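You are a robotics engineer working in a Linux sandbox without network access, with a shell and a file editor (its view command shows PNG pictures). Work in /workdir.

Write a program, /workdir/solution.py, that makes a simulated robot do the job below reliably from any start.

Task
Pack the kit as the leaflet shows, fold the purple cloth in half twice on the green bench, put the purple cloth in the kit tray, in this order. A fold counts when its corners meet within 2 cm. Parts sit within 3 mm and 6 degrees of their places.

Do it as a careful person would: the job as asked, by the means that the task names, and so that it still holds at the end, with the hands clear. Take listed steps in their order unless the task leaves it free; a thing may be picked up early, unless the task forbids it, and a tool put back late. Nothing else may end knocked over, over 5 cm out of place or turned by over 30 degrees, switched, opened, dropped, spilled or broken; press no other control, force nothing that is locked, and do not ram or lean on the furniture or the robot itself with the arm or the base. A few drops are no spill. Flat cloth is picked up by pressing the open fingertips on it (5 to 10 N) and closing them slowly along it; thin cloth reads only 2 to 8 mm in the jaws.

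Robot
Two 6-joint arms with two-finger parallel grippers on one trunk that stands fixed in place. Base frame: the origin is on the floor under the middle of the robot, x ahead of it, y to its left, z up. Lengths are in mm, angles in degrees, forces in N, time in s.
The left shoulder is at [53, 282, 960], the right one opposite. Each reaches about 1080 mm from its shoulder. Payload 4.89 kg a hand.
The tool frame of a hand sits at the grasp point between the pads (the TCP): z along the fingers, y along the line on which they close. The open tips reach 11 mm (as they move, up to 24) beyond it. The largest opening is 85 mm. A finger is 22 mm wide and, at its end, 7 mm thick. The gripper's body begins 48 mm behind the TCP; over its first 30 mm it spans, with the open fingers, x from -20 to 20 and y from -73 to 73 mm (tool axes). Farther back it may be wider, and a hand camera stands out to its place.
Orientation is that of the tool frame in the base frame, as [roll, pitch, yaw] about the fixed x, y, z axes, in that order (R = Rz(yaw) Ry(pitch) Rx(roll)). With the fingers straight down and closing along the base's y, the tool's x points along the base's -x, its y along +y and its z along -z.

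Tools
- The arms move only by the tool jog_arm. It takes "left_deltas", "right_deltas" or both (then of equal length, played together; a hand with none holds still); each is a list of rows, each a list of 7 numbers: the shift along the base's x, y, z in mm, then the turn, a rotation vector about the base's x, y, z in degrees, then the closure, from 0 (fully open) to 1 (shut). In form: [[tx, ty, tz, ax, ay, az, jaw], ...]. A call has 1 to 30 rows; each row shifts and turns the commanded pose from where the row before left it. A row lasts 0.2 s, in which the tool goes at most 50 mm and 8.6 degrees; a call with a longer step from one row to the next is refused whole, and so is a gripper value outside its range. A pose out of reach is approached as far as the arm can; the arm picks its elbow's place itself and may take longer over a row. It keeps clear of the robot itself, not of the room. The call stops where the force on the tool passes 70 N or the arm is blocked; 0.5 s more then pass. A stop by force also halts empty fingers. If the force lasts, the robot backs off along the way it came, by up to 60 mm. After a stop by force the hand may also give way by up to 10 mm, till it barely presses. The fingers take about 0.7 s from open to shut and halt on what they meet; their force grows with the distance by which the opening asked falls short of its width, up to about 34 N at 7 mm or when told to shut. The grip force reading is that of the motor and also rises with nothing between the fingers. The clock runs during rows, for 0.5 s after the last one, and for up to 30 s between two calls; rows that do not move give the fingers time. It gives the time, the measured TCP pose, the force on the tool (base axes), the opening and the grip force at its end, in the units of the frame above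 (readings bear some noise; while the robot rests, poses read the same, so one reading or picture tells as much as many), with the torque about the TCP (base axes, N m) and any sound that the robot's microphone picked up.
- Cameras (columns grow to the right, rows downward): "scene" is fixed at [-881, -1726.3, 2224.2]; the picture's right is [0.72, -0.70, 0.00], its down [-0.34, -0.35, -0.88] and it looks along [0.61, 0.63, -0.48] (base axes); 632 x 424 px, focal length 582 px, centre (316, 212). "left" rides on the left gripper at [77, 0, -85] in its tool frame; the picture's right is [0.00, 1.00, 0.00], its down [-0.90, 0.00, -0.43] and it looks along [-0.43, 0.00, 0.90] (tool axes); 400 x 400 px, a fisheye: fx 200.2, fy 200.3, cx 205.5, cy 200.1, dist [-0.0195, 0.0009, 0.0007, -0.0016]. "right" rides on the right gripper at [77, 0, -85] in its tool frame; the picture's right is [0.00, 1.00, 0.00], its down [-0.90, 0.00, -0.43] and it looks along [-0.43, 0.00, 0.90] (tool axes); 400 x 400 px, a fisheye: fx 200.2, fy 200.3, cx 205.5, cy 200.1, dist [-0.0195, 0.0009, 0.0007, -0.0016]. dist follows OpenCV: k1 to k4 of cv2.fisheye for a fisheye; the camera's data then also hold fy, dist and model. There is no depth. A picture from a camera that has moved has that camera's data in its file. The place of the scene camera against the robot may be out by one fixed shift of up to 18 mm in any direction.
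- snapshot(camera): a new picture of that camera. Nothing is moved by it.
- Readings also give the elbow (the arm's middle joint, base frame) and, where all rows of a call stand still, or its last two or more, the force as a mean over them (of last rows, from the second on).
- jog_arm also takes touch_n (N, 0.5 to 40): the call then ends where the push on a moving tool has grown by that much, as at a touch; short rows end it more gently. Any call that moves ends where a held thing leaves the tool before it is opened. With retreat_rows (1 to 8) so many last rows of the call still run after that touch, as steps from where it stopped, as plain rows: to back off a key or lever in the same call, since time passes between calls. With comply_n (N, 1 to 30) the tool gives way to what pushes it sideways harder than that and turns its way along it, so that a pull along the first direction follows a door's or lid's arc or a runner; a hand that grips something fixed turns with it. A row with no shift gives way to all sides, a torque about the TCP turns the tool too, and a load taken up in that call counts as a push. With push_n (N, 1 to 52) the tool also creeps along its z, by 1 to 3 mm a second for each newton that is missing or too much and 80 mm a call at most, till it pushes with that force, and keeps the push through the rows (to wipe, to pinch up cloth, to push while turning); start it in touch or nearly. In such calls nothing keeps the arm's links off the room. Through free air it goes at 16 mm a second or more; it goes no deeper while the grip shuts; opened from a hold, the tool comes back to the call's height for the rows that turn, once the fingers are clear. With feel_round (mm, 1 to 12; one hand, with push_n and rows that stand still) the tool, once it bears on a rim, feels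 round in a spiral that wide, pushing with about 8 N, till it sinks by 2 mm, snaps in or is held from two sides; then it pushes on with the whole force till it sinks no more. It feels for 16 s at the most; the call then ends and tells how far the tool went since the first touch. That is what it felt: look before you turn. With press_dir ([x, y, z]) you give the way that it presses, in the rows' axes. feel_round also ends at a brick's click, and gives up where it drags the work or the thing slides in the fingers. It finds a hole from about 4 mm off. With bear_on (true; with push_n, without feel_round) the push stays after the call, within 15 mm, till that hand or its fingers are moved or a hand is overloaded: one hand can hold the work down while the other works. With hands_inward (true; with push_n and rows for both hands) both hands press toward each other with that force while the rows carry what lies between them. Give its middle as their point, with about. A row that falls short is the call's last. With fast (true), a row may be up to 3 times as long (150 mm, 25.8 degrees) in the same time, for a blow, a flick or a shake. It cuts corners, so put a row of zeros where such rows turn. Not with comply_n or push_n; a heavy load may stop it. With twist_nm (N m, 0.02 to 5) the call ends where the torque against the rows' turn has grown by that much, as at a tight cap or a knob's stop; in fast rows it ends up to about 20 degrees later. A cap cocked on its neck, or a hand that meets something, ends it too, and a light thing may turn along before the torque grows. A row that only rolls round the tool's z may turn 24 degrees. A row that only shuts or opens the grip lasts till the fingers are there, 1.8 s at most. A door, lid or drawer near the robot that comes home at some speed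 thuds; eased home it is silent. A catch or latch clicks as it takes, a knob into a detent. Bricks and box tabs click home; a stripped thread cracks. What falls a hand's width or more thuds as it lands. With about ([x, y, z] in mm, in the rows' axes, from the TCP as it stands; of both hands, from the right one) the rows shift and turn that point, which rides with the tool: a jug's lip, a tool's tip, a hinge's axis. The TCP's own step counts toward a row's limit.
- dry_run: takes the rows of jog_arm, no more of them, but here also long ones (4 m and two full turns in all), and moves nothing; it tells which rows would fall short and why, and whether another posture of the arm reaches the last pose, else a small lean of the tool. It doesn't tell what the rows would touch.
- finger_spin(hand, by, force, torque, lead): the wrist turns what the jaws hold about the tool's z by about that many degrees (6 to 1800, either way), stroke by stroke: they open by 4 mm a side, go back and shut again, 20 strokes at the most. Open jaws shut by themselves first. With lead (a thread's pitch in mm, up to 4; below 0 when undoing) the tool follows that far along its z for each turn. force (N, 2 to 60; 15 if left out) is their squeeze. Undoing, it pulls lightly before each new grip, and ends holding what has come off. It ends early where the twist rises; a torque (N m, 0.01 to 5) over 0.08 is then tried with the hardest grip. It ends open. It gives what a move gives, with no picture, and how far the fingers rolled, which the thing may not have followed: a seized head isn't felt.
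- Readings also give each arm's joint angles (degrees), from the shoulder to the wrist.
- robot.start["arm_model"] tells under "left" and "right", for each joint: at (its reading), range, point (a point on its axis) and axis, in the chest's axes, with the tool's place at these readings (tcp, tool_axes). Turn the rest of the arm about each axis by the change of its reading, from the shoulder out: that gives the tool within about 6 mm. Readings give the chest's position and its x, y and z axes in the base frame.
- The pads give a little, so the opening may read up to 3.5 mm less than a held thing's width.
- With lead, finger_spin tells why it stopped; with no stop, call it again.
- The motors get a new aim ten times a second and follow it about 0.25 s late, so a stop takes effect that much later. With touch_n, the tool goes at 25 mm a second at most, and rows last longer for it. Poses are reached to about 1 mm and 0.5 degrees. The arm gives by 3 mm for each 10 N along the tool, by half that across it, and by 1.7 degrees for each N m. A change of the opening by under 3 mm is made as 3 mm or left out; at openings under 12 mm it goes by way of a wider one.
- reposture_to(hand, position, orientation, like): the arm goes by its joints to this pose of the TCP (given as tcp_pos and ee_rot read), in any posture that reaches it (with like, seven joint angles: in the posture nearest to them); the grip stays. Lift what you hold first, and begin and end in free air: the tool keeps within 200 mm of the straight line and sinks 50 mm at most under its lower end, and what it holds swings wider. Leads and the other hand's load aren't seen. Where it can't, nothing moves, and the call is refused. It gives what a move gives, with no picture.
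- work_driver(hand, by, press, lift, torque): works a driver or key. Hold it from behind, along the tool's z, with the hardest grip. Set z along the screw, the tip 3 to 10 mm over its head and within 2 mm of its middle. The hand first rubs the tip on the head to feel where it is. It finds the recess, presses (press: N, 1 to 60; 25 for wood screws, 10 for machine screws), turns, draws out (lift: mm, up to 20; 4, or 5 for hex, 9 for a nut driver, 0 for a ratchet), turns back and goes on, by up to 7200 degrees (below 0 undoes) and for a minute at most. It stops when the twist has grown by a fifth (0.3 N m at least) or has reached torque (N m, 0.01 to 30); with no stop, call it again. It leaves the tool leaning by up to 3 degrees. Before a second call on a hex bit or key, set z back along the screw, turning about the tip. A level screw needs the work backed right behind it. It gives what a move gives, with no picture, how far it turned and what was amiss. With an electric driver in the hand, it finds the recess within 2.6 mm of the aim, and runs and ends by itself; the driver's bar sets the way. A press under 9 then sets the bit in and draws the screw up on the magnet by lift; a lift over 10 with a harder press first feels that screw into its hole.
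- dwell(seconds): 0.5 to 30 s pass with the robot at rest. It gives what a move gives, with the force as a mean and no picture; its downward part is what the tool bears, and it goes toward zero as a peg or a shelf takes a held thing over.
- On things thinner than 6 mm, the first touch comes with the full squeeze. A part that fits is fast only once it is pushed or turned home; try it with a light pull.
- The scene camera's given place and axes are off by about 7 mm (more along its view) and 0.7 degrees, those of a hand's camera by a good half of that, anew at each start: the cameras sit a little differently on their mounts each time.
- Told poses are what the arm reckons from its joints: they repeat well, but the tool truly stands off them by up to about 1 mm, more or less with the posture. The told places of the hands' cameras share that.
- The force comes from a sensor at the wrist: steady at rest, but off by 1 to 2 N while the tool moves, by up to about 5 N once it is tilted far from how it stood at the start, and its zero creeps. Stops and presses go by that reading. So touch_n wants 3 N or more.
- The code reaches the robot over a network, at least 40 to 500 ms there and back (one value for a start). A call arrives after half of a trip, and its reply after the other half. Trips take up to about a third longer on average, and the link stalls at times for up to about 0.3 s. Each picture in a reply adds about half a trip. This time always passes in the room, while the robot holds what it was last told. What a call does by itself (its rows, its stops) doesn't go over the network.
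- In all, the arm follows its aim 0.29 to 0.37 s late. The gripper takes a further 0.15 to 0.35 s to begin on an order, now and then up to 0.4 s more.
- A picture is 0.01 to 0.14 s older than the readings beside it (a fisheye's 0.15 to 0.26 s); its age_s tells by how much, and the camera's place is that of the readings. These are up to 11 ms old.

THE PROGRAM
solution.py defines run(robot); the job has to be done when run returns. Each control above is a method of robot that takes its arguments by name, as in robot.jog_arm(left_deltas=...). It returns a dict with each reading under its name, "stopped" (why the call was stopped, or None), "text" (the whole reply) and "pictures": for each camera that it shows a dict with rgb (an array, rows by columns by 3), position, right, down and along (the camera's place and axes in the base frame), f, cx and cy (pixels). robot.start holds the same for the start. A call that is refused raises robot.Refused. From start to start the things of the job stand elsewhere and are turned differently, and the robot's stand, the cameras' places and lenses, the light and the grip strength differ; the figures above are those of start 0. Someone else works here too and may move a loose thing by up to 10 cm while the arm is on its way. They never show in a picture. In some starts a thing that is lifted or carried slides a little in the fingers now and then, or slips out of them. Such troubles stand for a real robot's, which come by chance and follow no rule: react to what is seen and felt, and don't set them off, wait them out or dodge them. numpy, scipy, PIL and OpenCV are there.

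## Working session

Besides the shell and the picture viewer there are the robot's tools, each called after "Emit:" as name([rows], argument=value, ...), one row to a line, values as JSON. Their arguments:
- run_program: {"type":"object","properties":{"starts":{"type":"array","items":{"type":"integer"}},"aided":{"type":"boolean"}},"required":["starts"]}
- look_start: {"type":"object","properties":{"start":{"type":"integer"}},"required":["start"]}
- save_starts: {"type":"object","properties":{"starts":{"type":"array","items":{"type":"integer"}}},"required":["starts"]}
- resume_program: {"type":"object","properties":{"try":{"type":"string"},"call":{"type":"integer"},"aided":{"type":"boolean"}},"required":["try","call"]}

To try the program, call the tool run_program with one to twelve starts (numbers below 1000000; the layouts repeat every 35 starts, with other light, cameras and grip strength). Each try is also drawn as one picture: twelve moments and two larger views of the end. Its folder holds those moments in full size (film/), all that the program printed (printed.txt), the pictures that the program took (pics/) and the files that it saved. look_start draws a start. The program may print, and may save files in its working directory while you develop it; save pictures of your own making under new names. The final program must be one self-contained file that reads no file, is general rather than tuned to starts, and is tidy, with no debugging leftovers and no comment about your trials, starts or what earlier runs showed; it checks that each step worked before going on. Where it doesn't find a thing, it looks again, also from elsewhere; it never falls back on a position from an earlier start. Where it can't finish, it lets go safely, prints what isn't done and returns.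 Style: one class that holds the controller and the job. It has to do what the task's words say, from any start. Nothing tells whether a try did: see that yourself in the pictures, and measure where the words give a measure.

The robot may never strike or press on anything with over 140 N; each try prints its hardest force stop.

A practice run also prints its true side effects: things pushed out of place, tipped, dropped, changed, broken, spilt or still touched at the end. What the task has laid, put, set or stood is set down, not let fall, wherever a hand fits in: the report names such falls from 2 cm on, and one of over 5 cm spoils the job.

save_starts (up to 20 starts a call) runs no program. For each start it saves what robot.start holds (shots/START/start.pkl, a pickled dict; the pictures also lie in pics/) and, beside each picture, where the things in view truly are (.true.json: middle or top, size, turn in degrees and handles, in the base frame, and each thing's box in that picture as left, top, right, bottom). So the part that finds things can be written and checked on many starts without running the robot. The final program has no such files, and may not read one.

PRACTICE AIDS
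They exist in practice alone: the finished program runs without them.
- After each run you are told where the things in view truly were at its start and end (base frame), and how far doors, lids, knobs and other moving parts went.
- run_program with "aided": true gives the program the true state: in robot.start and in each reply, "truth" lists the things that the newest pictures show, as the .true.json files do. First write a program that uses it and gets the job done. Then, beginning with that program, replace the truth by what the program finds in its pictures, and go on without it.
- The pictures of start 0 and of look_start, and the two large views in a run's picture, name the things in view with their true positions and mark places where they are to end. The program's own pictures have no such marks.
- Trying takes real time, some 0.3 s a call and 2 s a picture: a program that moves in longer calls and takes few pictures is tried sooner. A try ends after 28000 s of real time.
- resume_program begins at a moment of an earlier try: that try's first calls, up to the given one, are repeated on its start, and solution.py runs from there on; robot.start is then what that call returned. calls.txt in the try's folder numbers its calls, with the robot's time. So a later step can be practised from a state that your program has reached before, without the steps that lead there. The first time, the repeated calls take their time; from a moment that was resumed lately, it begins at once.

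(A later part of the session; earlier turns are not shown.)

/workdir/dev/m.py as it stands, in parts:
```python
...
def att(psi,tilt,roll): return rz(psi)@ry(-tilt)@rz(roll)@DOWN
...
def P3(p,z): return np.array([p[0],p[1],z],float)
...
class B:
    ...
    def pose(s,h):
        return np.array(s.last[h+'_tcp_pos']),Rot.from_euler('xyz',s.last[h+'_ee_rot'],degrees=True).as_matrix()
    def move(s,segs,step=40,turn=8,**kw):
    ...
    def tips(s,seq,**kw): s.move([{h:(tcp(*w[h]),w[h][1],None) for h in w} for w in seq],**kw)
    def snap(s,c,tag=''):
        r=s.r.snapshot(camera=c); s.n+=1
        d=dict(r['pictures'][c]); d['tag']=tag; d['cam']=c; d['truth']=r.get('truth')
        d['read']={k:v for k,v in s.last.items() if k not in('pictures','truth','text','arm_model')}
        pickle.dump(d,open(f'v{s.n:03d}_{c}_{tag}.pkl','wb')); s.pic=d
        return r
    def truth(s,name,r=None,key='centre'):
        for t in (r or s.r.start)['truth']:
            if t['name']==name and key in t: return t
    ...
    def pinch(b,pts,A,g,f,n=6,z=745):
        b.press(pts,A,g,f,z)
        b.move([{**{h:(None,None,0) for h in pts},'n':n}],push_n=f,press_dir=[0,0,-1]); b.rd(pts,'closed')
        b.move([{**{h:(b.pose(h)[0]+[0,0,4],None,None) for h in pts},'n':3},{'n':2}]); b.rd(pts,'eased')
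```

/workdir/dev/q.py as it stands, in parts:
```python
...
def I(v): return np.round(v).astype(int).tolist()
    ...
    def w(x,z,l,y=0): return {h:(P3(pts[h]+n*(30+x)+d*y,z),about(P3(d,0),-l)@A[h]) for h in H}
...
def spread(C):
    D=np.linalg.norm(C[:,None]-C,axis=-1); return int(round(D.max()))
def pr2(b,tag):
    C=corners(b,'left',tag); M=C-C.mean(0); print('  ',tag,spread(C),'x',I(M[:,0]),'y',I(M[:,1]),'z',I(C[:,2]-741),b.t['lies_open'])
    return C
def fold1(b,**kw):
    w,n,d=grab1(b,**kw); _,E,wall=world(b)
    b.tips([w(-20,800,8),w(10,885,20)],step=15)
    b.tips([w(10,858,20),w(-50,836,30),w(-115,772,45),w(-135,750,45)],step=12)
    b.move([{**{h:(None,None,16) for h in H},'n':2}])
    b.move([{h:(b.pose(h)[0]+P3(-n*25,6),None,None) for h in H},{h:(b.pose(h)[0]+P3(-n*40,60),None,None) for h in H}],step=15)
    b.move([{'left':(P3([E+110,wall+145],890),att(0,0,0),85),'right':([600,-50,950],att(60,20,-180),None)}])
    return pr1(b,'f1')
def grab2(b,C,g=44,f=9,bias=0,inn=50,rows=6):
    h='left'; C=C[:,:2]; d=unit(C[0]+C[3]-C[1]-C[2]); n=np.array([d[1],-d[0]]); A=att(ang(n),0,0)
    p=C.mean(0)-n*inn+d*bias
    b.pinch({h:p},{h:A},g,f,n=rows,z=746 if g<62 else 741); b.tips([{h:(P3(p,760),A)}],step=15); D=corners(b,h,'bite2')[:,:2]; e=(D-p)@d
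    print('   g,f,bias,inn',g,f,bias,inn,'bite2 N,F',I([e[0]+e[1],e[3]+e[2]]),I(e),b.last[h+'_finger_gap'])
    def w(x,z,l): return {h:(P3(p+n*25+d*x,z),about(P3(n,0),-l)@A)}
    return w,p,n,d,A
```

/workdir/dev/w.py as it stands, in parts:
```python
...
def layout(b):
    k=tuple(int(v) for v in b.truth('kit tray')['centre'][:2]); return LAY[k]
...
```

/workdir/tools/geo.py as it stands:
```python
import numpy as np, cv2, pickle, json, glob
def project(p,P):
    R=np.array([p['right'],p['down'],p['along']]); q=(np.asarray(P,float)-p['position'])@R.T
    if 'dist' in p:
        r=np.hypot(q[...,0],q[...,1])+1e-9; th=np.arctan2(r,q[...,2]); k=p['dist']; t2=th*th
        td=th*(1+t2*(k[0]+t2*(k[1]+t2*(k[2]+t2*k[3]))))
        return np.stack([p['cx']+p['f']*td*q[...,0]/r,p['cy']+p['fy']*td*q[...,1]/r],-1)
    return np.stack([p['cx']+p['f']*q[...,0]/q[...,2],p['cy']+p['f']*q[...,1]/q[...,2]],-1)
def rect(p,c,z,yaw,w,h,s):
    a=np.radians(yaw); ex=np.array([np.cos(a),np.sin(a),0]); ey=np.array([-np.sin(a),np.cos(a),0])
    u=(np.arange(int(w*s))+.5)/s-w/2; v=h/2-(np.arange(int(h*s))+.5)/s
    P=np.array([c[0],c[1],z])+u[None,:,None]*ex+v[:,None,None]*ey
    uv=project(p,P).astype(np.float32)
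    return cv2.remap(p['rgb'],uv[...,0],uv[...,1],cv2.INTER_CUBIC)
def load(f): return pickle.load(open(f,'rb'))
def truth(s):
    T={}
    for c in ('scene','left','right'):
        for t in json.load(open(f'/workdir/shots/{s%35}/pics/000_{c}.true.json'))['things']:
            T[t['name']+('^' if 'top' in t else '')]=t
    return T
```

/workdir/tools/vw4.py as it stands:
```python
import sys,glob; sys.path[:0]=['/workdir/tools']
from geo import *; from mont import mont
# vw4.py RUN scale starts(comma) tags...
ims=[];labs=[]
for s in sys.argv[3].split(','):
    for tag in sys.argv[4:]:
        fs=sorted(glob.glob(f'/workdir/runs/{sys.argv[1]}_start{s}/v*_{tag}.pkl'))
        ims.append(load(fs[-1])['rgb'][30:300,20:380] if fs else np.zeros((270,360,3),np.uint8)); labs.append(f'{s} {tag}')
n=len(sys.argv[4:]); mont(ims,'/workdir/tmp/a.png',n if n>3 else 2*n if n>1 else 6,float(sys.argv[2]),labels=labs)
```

Emit:
run_program(starts=[16,21,22,10,14,15,1,6,19,25], aided=true)

```text
start 16: the program ran to its end; ended at 66 s after 32 calls; force stops 0; side effects: none; picture: runs/027_start16/film.png
truly, at the start (base frame, mm): kit tray middle [771.0, 57.0, 769.0], turned -93.0 degrees; short black spool middle [679.0, -389.0, 766.0], turned -165.0 degrees; short red spool middle [847.0, -363.0, 766.0], turned -14.0 degrees; short teal spool middle [888.0, -219.0, 766.0], turned 130.0 degrees; short purple spool middle [709.0, -250.0, 766.0], turned -6.0 degrees; short white spool middle [763.0, -189.0, 766.0], turned 174.0 degrees; yellow bead tube middle [875.0, -96.0, 768.0], turned 176.0 degrees; pink bead tube middle [765.0, -124.0, 768.0], turned -41.0 degrees; blue bead tube middle [656.0, -328.0, 768.0], turned 0.0 degrees; orange bead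 tube middle [819.0, -274.0, 768.0], turned 81.0 degrees; green bead tube middle [653.0, -129.0, 768.0], turned 29.0 degrees; purple cloth middle [777.0, 360.0, 741.0], its own corners [[657.0, 514.0, 741.0], [624.0, 256.0, 741.0], [884.0, 216.0, 741.0], [917.0, 471.0, 741.0]], 100% lying open; green bench top [875.0, 260.0, 740.0], turned -90.0 degrees; kit tray top [712.0, 60.0, 745.0], turned -93.0 degrees; class kit leaflet middle [1053.0, -100.0, 873.0], turned -90.0 degrees
truly, at the end (base frame, mm): kit tray middle [771.0, 57.0, 769.0], turned -93.0 degrees; short black spool middle [679.0, -389.0, 766.0], turned -165.0 degrees; short red spool middle [847.0, -363.0, 766.0], turned -14.0 degrees; short teal spool middle [888.0, -219.0, 766.0], turned 130.0 degrees; short purple spool middle [709.0, -250.0, 766.0], turned -6.0 degrees; short white spool middle [763.0, -189.0, 766.0], turned 174.0 degrees; yellow bead tube middle [875.0, -96.0, 768.0], turned 176.0 degrees; pink bead tube middle [765.0, -124.0, 768.0], turned -41.0 degrees; blue bead tube middle [656.0, -328.0, 768.0], turned 0.0 degrees; orange bead tube middle [819.0, -274.0, 768.0], turned 81.0 degrees; green bead tube middle [653.0, -129.0, 768.0], turned 29.0 degrees; purple cloth middle [712.0, 343.0, 750.0], its own corners [[777.0, 400.0, 743.0], [782.0, 404.0, 741.0], [771.0, 396.0, 741.0], [772.0, 387.0, 743.0]], 26% lying open; green bench top [875.0, 260.0, 740.0], turned -90.0 degrees; kit tray top [712.0, 60.0, 745.0], turned -93.0 degrees
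lean 18 bite [9, 8] [-117, -115, 107, 108] [1.7, 1.7]
   f1 [2, 9, -1] [5, 5, 0]
   g,f,bias,inn 60 9 3 20 bite2 N,F [-14, -26] [90, -104, -104, 78] 2.7
   hang2 31 x [-3, 11, -5, -2] y [3, -1, -9, 7] z [34, 30, 26, 52] 0.12
   lay0 21 x [1, 6, -4, -3] y [4, 8, 0, -11] z [2, 0, 0, 2] 0.24
   f2 20 x [2, 6, -4, -4] y [3, 7, -1, -10] z [2, 0, 0, 2] 0.26

start 21: the program ran to its end; ended at 78 s after 32 calls; force stops 0; side effects: none; picture: runs/027_start21/film.png
truly, at the start (base frame, mm): kit tray middle [772.0, 56.0, 769.0], turned -94.0 degrees; short black spool middle [687.0, -272.0, 766.0], turned 71.0 degrees; short red spool middle [807.0, -346.0, 766.0], turned 11.0 degrees; short teal spool middle [834.0, -208.0, 766.0], turned 9.0 degrees; short purple spool middle [638.0, -180.0, 766.0], turned 80.0 degrees; short white spool middle [645.0, -344.0, 766.0], turned -116.0 degrees; yellow bead tube middle [753.0, -266.0, 768.0], turned -42.0 degrees; pink bead tube middle [795.0, -103.0, 768.0], turned -164.0 degrees; blue bead tube middle [888.0, -270.0, 768.0], turned 97.0 degrees; orange bead tube middle [848.0, -114.0, 768.0], turned 116.0 degrees; green bead tube middle [749.0, -113.0, 768.0], turned 20.0 degrees; purple cloth middle [789.0, 372.0, 741.0], its own corners [[635.0, 491.0, 741.0], [666.0, 233.0, 741.0], [929.0, 259.0, 741.0], [898.0, 516.0, 741.0]], 100% lying open; green bench top [875.0, 260.0, 740.0], turned -90.0 degrees; kit tray top [713.0, 61.0, 745.0], turned -94.0 degrees
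truly, at the end (base frame, mm): kit tray middle [772.0, 56.0, 769.0], turned -94.0 degrees; short black spool middle [687.0, -272.0, 766.0], turned 71.0 degrees; short red spool middle [807.0, -346.0, 766.0], turned 11.0 degrees; short teal spool middle [834.0, -208.0, 766.0], turned 9.0 degrees; short purple spool middle [638.0, -180.0, 766.0], turned 80.0 degrees; short white spool middle [645.0, -344.0, 766.0], turned -116.0 degrees; yellow bead tube middle [753.0, -266.0, 768.0], turned -42.0 degrees; pink bead tube middle [795.0, -103.0, 768.0], turned -164.0 degrees; blue bead tube middle [888.0, -270.0, 768.0], turned 97.0 degrees; orange bead tube middle [848.0, -114.0, 768.0], turned 116.0 degrees; green bead tube middle [749.0, -113.0, 768.0], turned 20.0 degrees; purple cloth middle [703.0, 342.0, 747.0], its own corners [[771.0, 407.0, 741.0], [758.0, 407.0, 741.0], [760.0, 404.0, 741.0], [767.0, 395.0, 743.0]], 26% lying open; green bench top [875.0, 260.0, 740.0], turned -90.0 degrees; kit tray top [713.0, 61.0, 745.0], turned -94.0 degrees
lean 20 bite [5, 1] [-113, -113, 112, 108] [2.0, 1.6]
   f1 [4, 6, -1] [2, 5, 0]
   g,f,bias,inn 60 9 3 45 bite2 N,F [-5, -20] [97, -102, -107, 87] 2.3
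   hang2 26 x [7, -8, -2, 4] y [5, -4, -10, 9] z [28, 25, 25, 41] 0.09
   lay0 16 x [7, -6, -4, 3] y [4, 4, 0, -8] z [1, 0, 0, 2] 0.24
   f2 15 x [7, -6, -4, 3] y [4, 4, 1, -8] z [0, 0, 0, 2] 0.26

start 22: the program ran to its end; ended at 79 s after 32 calls; force stops 0; side effects: none; picture: runs/027_start22/film.png
truly, at the start (base frame, mm): kit tray middle [789.0, 42.0, 769.0], turned -92.0 degrees; short black spool middle [701.0, -171.0, 766.0], turned -118.0 degrees; short red spool middle [790.0, -185.0, 766.0], turned -44.0 degrees; short teal spool middle [885.0, -313.0, 766.0], turned 133.0 degrees; short purple spool middle [740.0, -249.0, 766.0], turned 4.0 degrees; short white spool middle [827.0, -249.0, 766.0], turned 83.0 degrees; yellow bead tube middle [772.0, -314.0, 768.0], turned -156.0 degrees; pink bead tube middle [708.0, -324.0, 768.0], turned -134.0 degrees; blue bead tube middle [913.0, -121.0, 768.0], turned 41.0 degrees; orange bead tube middle [800.0, -116.0, 768.0], turned -177.0 degrees; green bead tube middle [888.0, -185.0, 768.0], turned -43.0 degrees; purple cloth middle [814.0, 339.0, 741.0], its own corners [[677.0, 478.0, 741.0], [675.0, 218.0, 741.0], [938.0, 209.0, 741.0], [942.0, 468.0, 741.0]], 100% lying open; green bench top [875.0, 260.0, 740.0], turned -90.0 degrees; kit tray top [730.0, 44.0, 745.0], turned -92.0 degrees
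truly, at the end (base frame, mm): kit tray middle [789.0, 42.0, 769.0], turned -92.0 degrees; short black spool middle [701.0, -171.0, 766.0], turned -118.0 degrees; short red spool middle [790.0, -185.0, 766.0], turned -44.0 degrees; short teal spool middle [885.0, -313.0, 766.0], turned 133.0 degrees; short purple spool middle [740.0, -249.0, 766.0], turned 4.0 degrees; short white spool middle [827.0, -249.0, 766.0], turned 83.0 degrees; yellow bead tube middle [772.0, -314.0, 768.0], turned -156.0 degrees; pink bead tube middle [708.0, -324.0, 768.0], turned -134.0 degrees; blue bead tube middle [913.0, -121.0, 768.0], turned 41.0 degrees; orange bead tube middle [800.0, -116.0, 768.0], turned -177.0 degrees; green bead tube middle [888.0, -185.0, 768.0], turned -43.0 degrees; purple cloth middle [729.0, 351.0, 752.0], its own corners [[805.0, 349.0, 741.0], [793.0, 316.0, 742.0], [789.0, 382.0, 745.0], [754.0, 382.0, 747.0]], 24% lying open; green bench top [875.0, 260.0, 740.0], turned -90.0 degrees; kit tray top [730.0, 44.0, 745.0], turned -92.0 degrees
lean 14 bite [11, 0] [-117, -114, 114, 106] [2.0, 1.6]
   f1 [4, 6, -1] [2, 1, 0]
   g,f,bias,inn 72 9 3 20 bite2 N,F [-2, -13] [89, -91, -89, 76] 6.8
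   hang2 112 x [17, 5, 14, -35] y [-25, -55, 38, 43] z [0, 1, 36, 37] 0.21
   lay0 76 x [20, 8, 4, -31] y [-8, -42, 26, 24] z [0, 1, 4, 6] 0.24
   f2 77 x [20, 8, 4, -31] y [-8, -41, 25, 25] z [0, 1, 4, 6] 0.24

start 10: the program ran to its end; ended at 78 s after 32 calls; force stops 0; side effects: none; picture: runs/027_start10/film.png
truly, at the start (base frame, mm): kit tray middle [791.0, 38.0, 769.0], turned -93.0 degrees; short black spool middle [895.0, -338.0, 766.0], turned 108.0 degrees; short red spool middle [867.0, -175.0, 766.0], turned 143.0 degrees; short teal spool middle [695.0, -344.0, 766.0], turned 77.0 degrees; short purple spool middle [648.0, -268.0, 766.0], turned 132.0 degrees; short white spool middle [841.0, -240.0, 766.0], turned 33.0 degrees; yellow bead tube middle [751.0, -342.0, 768.0], turned 59.0 degrees; pink bead tube middle [799.0, -136.0, 768.0], turned 101.0 degrees; blue bead tube middle [728.0, -138.0, 768.0], turned -158.0 degrees; orange bead tube middle [622.0, -151.0, 768.0], turned 170.0 degrees; green bead tube middle [780.0, -206.0, 768.0], turned 111.0 degrees; purple cloth middle [824.0, 363.0, 741.0], its own corners [[697.0, 511.0, 741.0], [677.0, 252.0, 741.0], [939.0, 225.0, 741.0], [960.0, 484.0, 741.0]], 100% lying open; green bench top [875.0, 260.0, 740.0], turned -90.0 degrees; kit tray top [732.0, 41.0, 745.0], turned -93.0 degrees
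truly, at the end (base frame, mm): kit tray middle [791.0, 38.0, 769.0], turned -93.0 degrees; short black spool middle [895.0, -338.0, 766.0], turned 108.0 degrees; short red spool middle [867.0, -175.0, 766.0], turned 143.0 degrees; short white spool middle [841.0, -240.0, 766.0], turned 33.0 degrees; yellow bead tube middle [751.0, -342.0, 768.0], turned 59.0 degrees; pink bead tube middle [799.0, -136.0, 768.0], turned 101.0 degrees; blue bead tube middle [728.0, -138.0, 768.0], turned -158.0 degrees; orange bead tube middle [622.0, -151.0, 768.0], turned 170.0 degrees; green bead tube middle [780.0, -206.0, 768.0], turned 111.0 degrees; purple cloth middle [710.0, 336.0, 752.0], its own corners [[761.0, 430.0, 741.0], [731.0, 258.0, 741.0], [794.0, 361.0, 741.0], [759.0, 382.0, 746.0]], 29% lying open; green bench top [875.0, 260.0, 740.0], turned -90.0 degrees; kit tray top [732.0, 41.0, 745.0], turned -93.0 degrees
lean 14 bite [9, 5] [-116, -114, 109, 107] [1.7, 1.7]
   f1 [2, 5, -1] [5, 4, 0]
   g,f,bias,inn 72 9 3 45 bite2 N,F [4, -6] [100, -96, -98, 92] 8.2
   hang2 165 x [0, -24, 34, -10] y [52, -112, 18, 42] z [0, 1, 44, 29] 0.19
   lay0 173 x [0, -30, 33, -2] y [72, -98, 2, 23] z [0, 0, 0, 5] 0.28
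   f2 175 x [0, -30, 33, -2] y [72, -100, 3, 24] z [0, 0, 0, 5] 0.29

start 14: the program ran to its end; ended at 71 s after 32 calls; force stops 0; side effects: none; picture: runs/027_start14/film.png
truly, at the start (base frame, mm): kit tray middle [772.0, 44.0, 769.0], turned -100.0 degrees; short black spool middle [847.0, -203.0, 766.0], turned 176.0 degrees; short red spool middle [694.0, -265.0, 766.0], turned 50.0 degrees; short teal spool middle [904.0, -302.0, 766.0], turned -45.0 degrees; short purple spool middle [842.0, -143.0, 766.0], turned -133.0 degrees; short white spool middle [654.0, -327.0, 766.0], turned 8.0 degrees; yellow bead tube middle [749.0, -264.0, 768.0], turned 109.0 degrees; pink bead tube middle [798.0, -281.0, 768.0], turned -26.0 degrees; blue bead tube middle [760.0, -161.0, 768.0], turned -152.0 degrees; orange bead tube middle [675.0, -194.0, 768.0], turned 180.0 degrees; green bead tube middle [748.0, -218.0, 768.0], turned -75.0 degrees; purple cloth middle [783.0, 332.0, 741.0], its own corners [[637.0, 463.0, 741.0], [650.0, 203.0, 741.0], [914.0, 210.0, 741.0], [902.0, 470.0, 741.0]], 100% lying open; green bench top [875.0, 260.0, 740.0], turned -90.0 degrees; kit tray top [714.0, 54.0, 745.0], turned -100.0 degrees
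truly, at the end (base frame, mm): kit tray middle [742.0, 41.0, 769.0], turned -101.0 degrees; short black spool middle [847.0, -203.0, 766.0], turned 176.0 degrees; short red spool middle [694.0, -265.0, 766.0], turned 50.0 degrees; short teal spool middle [904.0, -302.0, 766.0], turned -45.0 degrees; short purple spool middle [842.0, -143.0, 766.0], turned -133.0 degrees; short white spool middle [654.0, -327.0, 766.0], turned 8.0 degrees; yellow bead tube middle [749.0, -264.0, 768.0], turned 109.0 degrees; pink bead tube middle [798.0, -281.0, 768.0], turned -26.0 degrees; blue bead tube middle [760.0, -161.0, 768.0], turned -152.0 degrees; orange bead tube middle [675.0, -194.0, 768.0], turned 180.0 degrees; green bead tube middle [748.0, -218.0, 768.0], turned -75.0 degrees; purple cloth middle [712.0, 341.0, 751.0], its own corners [[781.0, 395.0, 742.0], [783.0, 393.0, 741.0], [774.0, 395.0, 741.0], [780.0, 379.0, 742.0]], 26% lying open; green bench top [875.0, 260.0, 740.0], turned -90.0 degrees; kit tray top [684.0, 52.0, 745.0], turned -101.0 degrees
lean 18 bite [4, 5] [-112, -112, 107, 108] [1.9, 1.6]
   f1 [3, 8, -1] [5, 7, 0]
   g,f,bias,inn 85 9 3 20 bite2 N,F [-5, -22] [75, -79, -82, 61] 3.5
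   hang2 23 x [-3, 7, 1, -5] y [4, -4, -6, 6] z [31, 31, 30, 48] 0.14
   lay0 17 x [2, 4, -6, 0] y [5, 3, 4, -12] z [2, 0, 0, 1] 0.24
   f2 17 x [2, 4, -6, 0] y [4, 2, 4, -12] z [1, 0, 0, 1] 0.26

start 15: the program ran to its end; ended at 83 s after 32 calls; force stops 0; side effects: none; picture: runs/027_start15/film.png
truly, at the start (base frame, mm): kit tray middle [786.0, 93.0, 769.0], turned -96.0 degrees; short black spool middle [821.0, -85.0, 766.0], turned -88.0 degrees; short red spool middle [838.0, -143.0, 766.0], turned -128.0 degrees; short teal spool middle [864.0, -218.0, 766.0], turned -126.0 degrees; short purple spool middle [752.0, -92.0, 766.0], turned 22.0 degrees; short white spool middle [763.0, -200.0, 766.0], turned -75.0 degrees; yellow bead tube middle [888.0, -75.0, 768.0], turned -151.0 degrees; pink bead tube middle [704.0, -178.0, 768.0], turned 28.0 degrees; blue bead tube middle [669.0, -292.0, 768.0], turned 60.0 degrees; orange bead tube middle [683.0, -82.0, 768.0], turned 161.0 degrees; green bead tube middle [795.0, -254.0, 768.0], turned 145.0 degrees; purple cloth middle [808.0, 392.0, 741.0], its own corners [[674.0, 534.0, 741.0], [666.0, 274.0, 741.0], [929.0, 259.0, 741.0], [938.0, 517.0, 741.0]], 100% lying open; green bench top [875.0, 310.0, 740.0], turned -90.0 degrees; kit tray top [727.0, 99.0, 745.0], turned -96.0 degrees; class kit leaflet middle [1053.0, -50.0, 873.0], turned -90.0 degrees
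truly, at the end (base frame, mm): kit tray middle [786.0, 93.0, 769.0], turned -96.0 degrees; short black spool middle [821.0, -85.0, 766.0], turned -88.0 degrees; short red spool middle [838.0, -143.0, 766.0], turned -128.0 degrees; short teal spool middle [864.0, -218.0, 766.0], turned -126.0 degrees; short purple spool middle [752.0, -92.0, 766.0], turned 22.0 degrees; short white spool middle [763.0, -200.0, 766.0], turned -75.0 degrees; yellow bead tube middle [888.0, -75.0, 768.0], turned -151.0 degrees; pink bead tube middle [704.0, -178.0, 768.0], turned 28.0 degrees; orange bead tube middle [683.0, -82.0, 768.0], turned 161.0 degrees; green bead tube middle [795.0, -254.0, 768.0], turned 145.0 degrees; purple cloth middle [706.0, 380.0, 748.0], its own corners [[774.0, 438.0, 743.0], [769.0, 447.0, 741.0], [769.0, 435.0, 741.0], [769.0, 426.0, 744.0]], 26% lying open; green bench top [875.0, 310.0, 740.0], turned -90.0 degrees; kit tray top [727.0, 99.0, 745.0], turned -96.0 degrees
lean 28 bite [11, 10] [-117, -115, 105, 106] [2.1, 1.8]
   f1 [2, 10, -1] [8, 7, 0]
   g,f,bias,inn 85 9 3 45 bite2 N,F [-6, -13] [85, -91, -87, 74] 2.4
   hang2 30 x [3, 5, -5, -2] y [5, 0, -15, 9] z [31, 24, 27, 45] 0.1
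   lay0 21 x [4, -2, 0, -2] y [2, 10, -2, -10] z [2, 0, 0, 3] 0.24
   f2 21 x [4, -1, -1, -1] y [2, 10, -2, -10] z [2, 0, 0, 3] 0.26

start 1: the program ran to its end; ended at 75 s after 32 calls; force stops 0; side effects: none; picture: runs/027_start1/film.png
truly, at the start (base frame, mm): kit tray middle [843.0, 102.0, 769.0], turned -89.0 degrees; short black spool middle [767.0, -217.0, 766.0], turned 97.0 degrees; short red spool middle [715.0, -76.0, 766.0], turned 35.0 degrees; short teal spool middle [851.0, -225.0, 766.0], turned 170.0 degrees; short purple spool middle [852.0, -59.0, 766.0], turned -93.0 degrees; short white spool middle [896.0, -139.0, 766.0], turned 13.0 degrees; yellow bead tube middle [943.0, -86.0, 768.0], turned 76.0 degrees; pink bead tube middle [680.0, -253.0, 768.0], turned -59.0 degrees; blue bead tube middle [693.0, -130.0, 768.0], turned -16.0 degrees; orange bead tube middle [941.0, -188.0, 768.0], turned -2.0 degrees; green bead tube middle [706.0, -196.0, 768.0], turned -98.0 degrees; purple cloth middle [845.0, 407.0, 741.0], its own corners [[691.0, 527.0, 741.0], [721.0, 269.0, 742.0], [984.0, 294.0, 741.0], [955.0, 551.0, 741.0]], 100% lying open; green bench top [925.0, 310.0, 740.0], turned -90.0 degrees; kit tray top [784.0, 101.0, 745.0], turned -89.0 degrees
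truly, at the end (base frame, mm): kit tray middle [843.0, 102.0, 769.0], turned -89.0 degrees; short black spool middle [767.0, -217.0, 766.0], turned 97.0 degrees; short red spool middle [715.0, -76.0, 766.0], turned 35.0 degrees; short teal spool middle [851.0, -225.0, 766.0], turned 170.0 degrees; short purple spool middle [852.0, -59.0, 766.0], turned -93.0 degrees; short white spool middle [896.0, -139.0, 766.0], turned 13.0 degrees; yellow bead tube middle [943.0, -86.0, 768.0], turned 76.0 degrees; pink bead tube middle [680.0, -253.0, 768.0], turned -59.0 degrees; blue bead tube middle [693.0, -130.0, 768.0], turned -16.0 degrees; orange bead tube middle [941.0, -188.0, 768.0], turned -2.0 degrees; green bead tube middle [706.0, -196.0, 768.0], turned -98.0 degrees; purple cloth middle [752.0, 380.0, 746.0], its own corners [[820.0, 445.0, 741.0], [807.0, 441.0, 741.0], [810.0, 440.0, 741.0], [817.0, 437.0, 743.0]], 27% lying open; green bench top [925.0, 310.0, 740.0], turned -90.0 degrees; kit tray top [784.0, 101.0, 745.0], turned -89.0 degrees
   pressed t6 |z 754.0 g 80.3 gf 1 Fz 3.9
lean 48 bite [8, 11] [-116, -123, 112, 108] [2.0, 1.5]
   f1 [2, 7, -1] [-4, 6, 0]
   g,f,bias,inn 85 9 3 62 bite2 N,F [1, -13] [87, -86, -92, 78] 2.9
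   hang2 19 x [2, -2, 0, 0] y [4, 2, -11, 5] z [26, 31, 26, 36] 0.09
   lay0 12 x [6, -6, -3, 3] y [3, 1, 0, -5] z [0, 0, 0, 2] 0.24
   f2 14 x [6, -6, -4, 4] y [4, 0, -1, -4] z [0, 0, 0, 2] 0.27

start 6: the program ran to its end; ended at 81 s after 32 calls; force stops 0; side effects: none; picture: runs/027_start6/film.png
truly, at the start (base frame, mm): kit tray middle [830.0, 59.0, 769.0], turned -89.0 degrees; short black spool middle [931.0, -146.0, 766.0], turned 156.0 degrees; short red spool middle [837.0, -202.0, 766.0], turned 90.0 degrees; short teal spool middle [833.0, -123.0, 766.0], turned -69.0 degrees; short purple spool middle [706.0, -272.0, 766.0], turned 120.0 degrees; short white spool middle [929.0, -294.0, 766.0], turned -123.0 degrees; yellow bead tube middle [694.0, -192.0, 768.0], turned 175.0 degrees; pink bead tube middle [945.0, -220.0, 768.0], turned -1.0 degrees; blue bead tube middle [753.0, -367.0, 768.0], turned 132.0 degrees; orange bead tube middle [704.0, -147.0, 768.0], turned 87.0 degrees; green bead tube middle [764.0, -269.0, 768.0], turned -136.0 degrees; purple cloth middle [851.0, 364.0, 741.0], its own corners [[701.0, 489.0, 741.0], [724.0, 231.0, 741.0], [986.0, 245.0, 741.0], [966.0, 504.0, 741.0]], 100% lying open; green bench top [925.0, 260.0, 740.0], turned -90.0 degrees; kit tray top [771.0, 58.0, 745.0], turned -89.0 degrees
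truly, at the end (base frame, mm): kit tray middle [830.0, 59.0, 769.0], turned -89.0 degrees; short black spool middle [931.0, -146.0, 766.0], turned 156.0 degrees; short red spool middle [837.0, -202.0, 766.0], turned 90.0 degrees; short teal spool middle [833.0, -123.0, 766.0], turned -69.0 degrees; short purple spool middle [706.0, -272.0, 766.0], turned 120.0 degrees; short white spool middle [929.0, -294.0, 766.0], turned -123.0 degrees; yellow bead tube middle [694.0, -192.0, 768.0], turned 175.0 degrees; pink bead tube middle [945.0, -220.0, 768.0], turned -1.0 degrees; blue bead tube middle [753.0, -367.0, 768.0], turned 132.0 degrees; orange bead tube middle [704.0, -147.0, 768.0], turned 87.0 degrees; green bead tube middle [764.0, -269.0, 768.0], turned -136.0 degrees; purple cloth middle [761.0, 342.0, 749.0], its own corners [[827.0, 400.0, 743.0], [832.0, 402.0, 741.0], [820.0, 398.0, 741.0], [826.0, 385.0, 742.0]], 27% lying open; green bench top [925.0, 260.0, 740.0], turned -90.0 degrees; kit tray top [771.0, 58.0, 745.0], turned -89.0 degrees
lean 34 bite [7, 4] [-114, -113, 109, 107] [1.7, 1.7]
   f1 [3, 8, -1] [5, 7, 0]
   g,f,bias,inn 60 16 3 30 bite2 N,F [-8, -18] [94, -102, -102, 84] 3.1
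   hang2 21 x [-3, 7, -1, -3] y [2, 2, -4, 2] z [30, 27, 29, 46] 0.13
   lay0 19 x [0, 6, -6, 0] y [3, 6, 2, -12] z [2, 0, 0, 1] 0.25
   f2 18 x [1, 6, -6, 0] y [4, 6, 2, -11] z [2, 0, 0, 1] 0.27

start 19: the program ran to its end; ended at 118 s after 32 calls; force stops 0; side effects: none; picture: runs/027_start19/film.png
truly, at the start (base frame, mm): kit tray middle [794.0, 153.0, 769.0], turned -89.0 degrees; short black spool middle [906.0, -82.0, 766.0], turned -172.0 degrees; short red spool middle [666.0, -83.0, 766.0], turned 117.0 degrees; short teal spool middle [812.0, -11.0, 766.0], turned -9.0 degrees; short purple spool middle [735.0, -158.0, 766.0], turned 8.0 degrees; short white spool middle [835.0, -136.0, 766.0], turned 156.0 degrees; yellow bead tube middle [717.0, -101.0, 768.0], turned 90.0 degrees; pink bead tube middle [649.0, -212.0, 768.0], turned -147.0 degrees; blue bead tube middle [745.0, -23.0, 768.0], turned -159.0 degrees; orange bead tube middle [877.0, -223.0, 768.0], turned 124.0 degrees; green bead tube middle [896.0, -8.0, 768.0], turned -170.0 degrees; purple cloth middle [820.0, 468.0, 741.0], its own corners [[729.0, 640.0, 741.0], [651.0, 392.0, 741.0], [900.0, 307.0, 741.0], [979.0, 555.0, 741.0]], 100% lying open; green bench top [875.0, 360.0, 740.0], turned -90.0 degrees; kit tray top [735.0, 152.0, 745.0], turned -89.0 degrees
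truly, at the end (base frame, mm): kit tray middle [794.0, 153.0, 769.0], turned -89.0 degrees; short black spool middle [906.0, -82.0, 766.0], turned -172.0 degrees; short red spool middle [666.0, -83.0, 766.0], turned 117.0 degrees; short teal spool middle [812.0, -11.0, 766.0], turned -9.0 degrees; short purple spool middle [735.0, -158.0, 766.0], turned 8.0 degrees; short white spool middle [835.0, -136.0, 766.0], turned 156.0 degrees; yellow bead tube middle [717.0, -101.0, 768.0], turned 90.0 degrees; pink bead tube middle [649.0, -212.0, 768.0], turned -147.0 degrees; blue bead tube middle [745.0, -23.0, 768.0], turned -159.0 degrees; orange bead tube middle [877.0, -223.0, 768.0], turned 124.0 degrees; green bead tube middle [896.0, -8.0, 768.0], turned -170.0 degrees; purple cloth middle [707.0, 439.0, 750.0], its own corners [[783.0, 491.0, 741.0], [772.0, 488.0, 741.0], [780.0, 460.0, 741.0], [780.0, 481.0, 743.0]], 26% lying open; green bench top [875.0, 360.0, 740.0], turned -90.0 degrees; kit tray top [735.0, 152.0, 745.0], turned -89.0 degrees
lean 46 bite [11, 7] [-117, -122, 115, 106] [2.1, 1.2]
   f1 [5, 6, -1] [-8, 6, 0]
STOP stopped in row 4 (left hand): the held thing left the tool; the commanded pose is now the 
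   g,f,bias,inn 85 16 3 30 bite2 N,F [-4, -12] [77, -81, -83, 72] 38.1
   hang2 19 x [0, -3, 11, -7] y [2, 0, -4, 2] z [33, 38, 38, 43] 0.12
   lay0 31 x [4, -6, 2, 0] y [12, 8, -20, 0] z [0, 0, 0, 2] 0.24
   f2 31 x [4, -7, 1, 1] y [11, 8, -20, 1] z [0, 0, 0, 2] 0.26

start 25: the program ran to its end; ended at 90 s after 32 calls; force stops 0; side effects: none; picture: runs/027_start25/film.png
truly, at the start (base frame, mm): kit tray middle [821.0, 39.0, 769.0], turned -92.0 degrees; short black spool middle [845.0, -254.0, 766.0], turned 76.0 degrees; short red spool middle [821.0, -130.0, 766.0], turned 60.0 degrees; short teal spool middle [925.0, -278.0, 766.0], turned 150.0 degrees; short purple spool middle [829.0, -193.0, 766.0], turned -101.0 degrees; short white spool middle [766.0, -347.0, 766.0], turned -102.0 degrees; yellow bead tube middle [710.0, -299.0, 768.0], turned 76.0 degrees; pink bead tube middle [741.0, -187.0, 768.0], turned 136.0 degrees; blue bead tube middle [758.0, -289.0, 768.0], turned 88.0 degrees; orange bead tube middle [758.0, -125.0, 768.0], turned -109.0 degrees; green bead tube middle [838.0, -311.0, 768.0], turned 94.0 degrees; purple cloth middle [806.0, 372.0, 741.0], its own corners [[666.0, 508.0, 741.0], [669.0, 247.0, 741.0], [933.0, 244.0, 741.0], [931.0, 503.0, 741.0]], 100% lying open; green bench top [925.0, 260.0, 740.0], turned -90.0 degrees; kit tray top [762.0, 41.0, 745.0], turned -92.0 degrees
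truly, at the end (base frame, mm): kit tray middle [821.0, 39.0, 769.0], turned -92.0 degrees; short black spool middle [845.0, -254.0, 766.0], turned 76.0 degrees; short red spool middle [821.0, -130.0, 766.0], turned 60.0 degrees; short teal spool middle [925.0, -278.0, 766.0], turned 150.0 degrees; short purple spool middle [829.0, -193.0, 766.0], turned -101.0 degrees; short white spool middle [766.0, -347.0, 766.0], turned -102.0 degrees; yellow bead tube middle [710.0, -299.0, 768.0], turned 76.0 degrees; pink bead tube middle [741.0, -187.0, 768.0], turned 136.0 degrees; blue bead tube middle [758.0, -289.0, 768.0], turned 88.0 degrees; orange bead tube middle [758.0, -125.0, 768.0], turned -109.0 degrees; green bead tube middle [838.0, -311.0, 768.0], turned 94.0 degrees; purple cloth middle [773.0, 325.0, 751.0], its own corners [[817.0, 446.0, 741.0], [802.0, 216.0, 742.0], [861.0, 365.0, 743.0], [835.0, 364.0, 752.0]], 34% lying open; green bench top [925.0, 260.0, 740.0], turned -90.0 degrees; kit tray top [762.0, 41.0, 745.0], turned -92.0 degrees
lean 30 bite [9, 11] [-117, -116, 105, 108] [1.6, 1.6]
   f1 [4, 7, -1] [5, 7, 1]
   g,f,bias,inn 44 16 3 15 bite2 N,F [5, -10] [112, -107, -110, 100] 8.6
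   hang2 221 x [-6, -12, 20, -2] y [70, -152, 46, 36] z [0, 1, 35, 41] 0.27
   lay0 225 x [-12, -24, 31, 6] y [97, -128, 16, 14] z [0, 0, 4, 13] 0.34
   f2 230 x [-12, -27, 32, 6] y [98, -132, 17, 16] z [0, 1, 2, 11] 0.34
```

```bash
cd /workdir; python tools/vw4.py 027 0.8 14,15,1,21 bite2 hang2 lay0 f2; grep -n "push\|press" runs/027_start19/calls.txt | tail -4 | cut -c1-250
```

```text
(no output)
```

View /workdir/tmp/a.png

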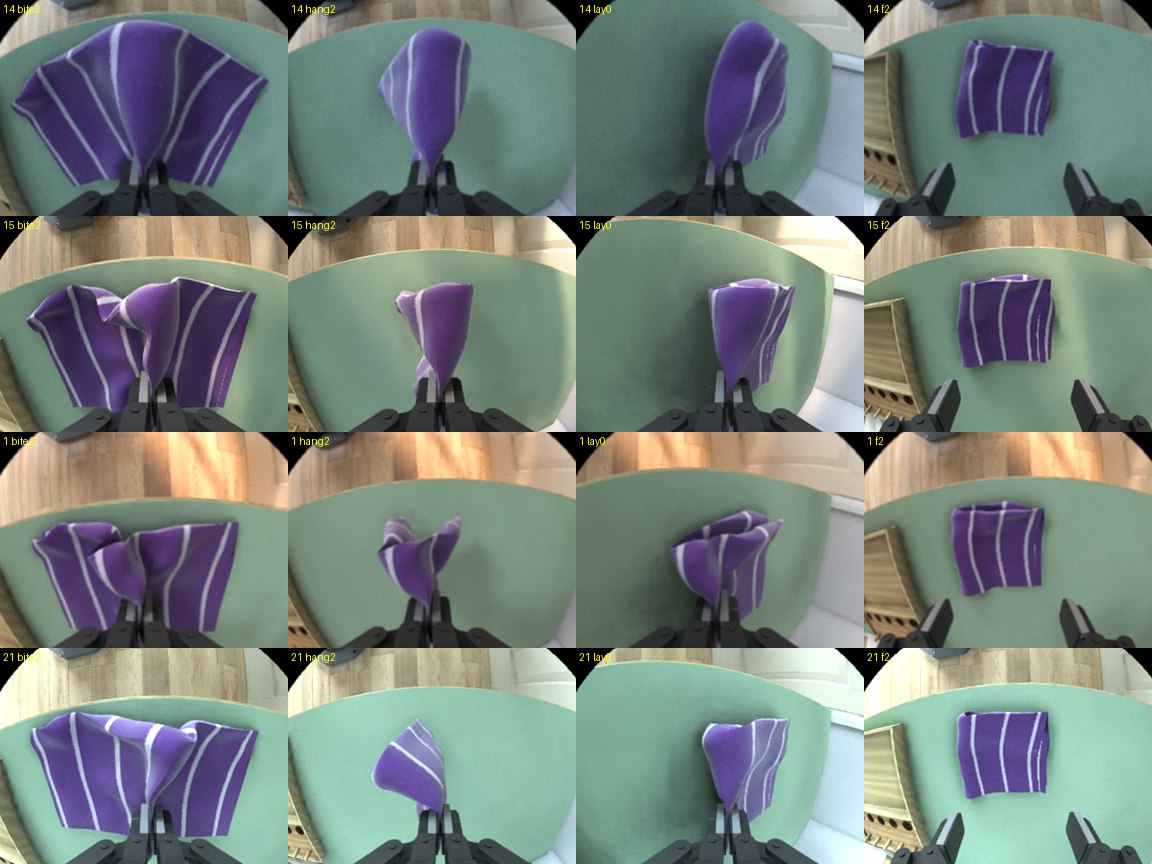

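```bash
cd /workdir; cat >> dev/q.py <<'E'
def fold2(b,C,g=85,f=9,bias=0,inn=40):
    h='left'; w,p,n,d,A=grab2(b,C,g,f,bias,inn,rows=12)
    u=(g-44)/2
    b.tips([w(0,830,0),w(80,885-u,-10)],step=15)
    b.tips([w(80,852-u,-10),w(20,826-u,-25),w(-35+u,770,-45),w(-52+u,753,-45)],step=10)
    b.move([{h:(None,None,20),'n':2}]); q=b.pose(h)[0]
    b.move([{h:(q+P3(-d*(25+u),8+u*.5),None,None)},{h:(q+P3(-d*(35+u),60),None,None)}],step=15)
    b.move([{h:(P3(p+n*30,880),A,85)}]); return pr2(b,'f2')
def carry(b,C,g,dy,dx,f=9):
    h='left'; K=np.array(b.t['corners'])[:,:2]; k=C[:,:2].mean(0); A=att(0,0,0)
    ys=np.sort(K[:,1]); xs=np.sort(K[:,0]); y0=ys[:2].mean(); xc=xs.mean(); p=np.array([k[0]-dx,y0+dy]); L=k[1]-p[1]
    b.pinch({h:p},{h:A},g,f,n=10,z=748); print('   carry',g,dy,dx,'size',I([xs[2:].mean()-xs[:2].mean(),k[1]-y0]),'gap',b.last[h+'_finger_gap']); pr2(b,'got')
    t=b.truth('kit tray',b.snap('scene','s'),key='top'); yaw=(t['yaw']+180)%180-90; c=np.array(t['top'][:2]); u=L-g/2
    b.tips([{h:(P3(p+[0,30],800),A)},{h:(P3(p+[0,60],800+u+15),A)}],step=12); pr2(b,'hang3')
    A=att(yaw,0,0); d=A[:2,1]; n=np.array([d[1],-d[0]]); q=c+n*(p[0]-xc)
    b.tips([{h:(P3(q+d*x,z),A)} for x,z in ((60,815+u),(70,765+u),(70,748+u),(25,728+u),(62-u,757))],step=10); pr2(b,'laid3')
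    b.move([{h:(None,None,24),'n':3}]); q=b.pose(h)[0]
    b.move([{h:(q+P3(-d*18,12),None,None)},{h:(q+P3(-d*22,50),None,None)}],step=10)
    b.move([{h:(P3(c+n*30,880),None,85)}]); pr2(b,'f3'); print('   in tray',I((np.array(b.t['centre'][:2])-c)),b.t['top_z'])
E
cat > dev/c18.py <<'E'
def run(robot):
    b=B(robot); k=layout(b); h='left'
    bias,inn,g,dy,dx={16:(0,20,44,35,55),21:(0,35,60,10,55),22:(0,50,60,10,35),10:(0,62,44,35,35),14:(-2,20,50,15,55),15:(-2,35,70,42,55),1:(-2,50,44,35,55),6:(-2,62,60,10,55),19:(0,28,40,8,55),25:(0,45,70,20,45)}[k]
    C=fold1(b,dx=(6.5,-2)); C=fold2(b,C,85,9,bias,inn)
    if spread(C)<35: carry(b,C,g,dy,dx)
E
cat dev/m.py dev/w.py dev/q.py dev/c18.py > solution.py
```

```text
(no output)
```

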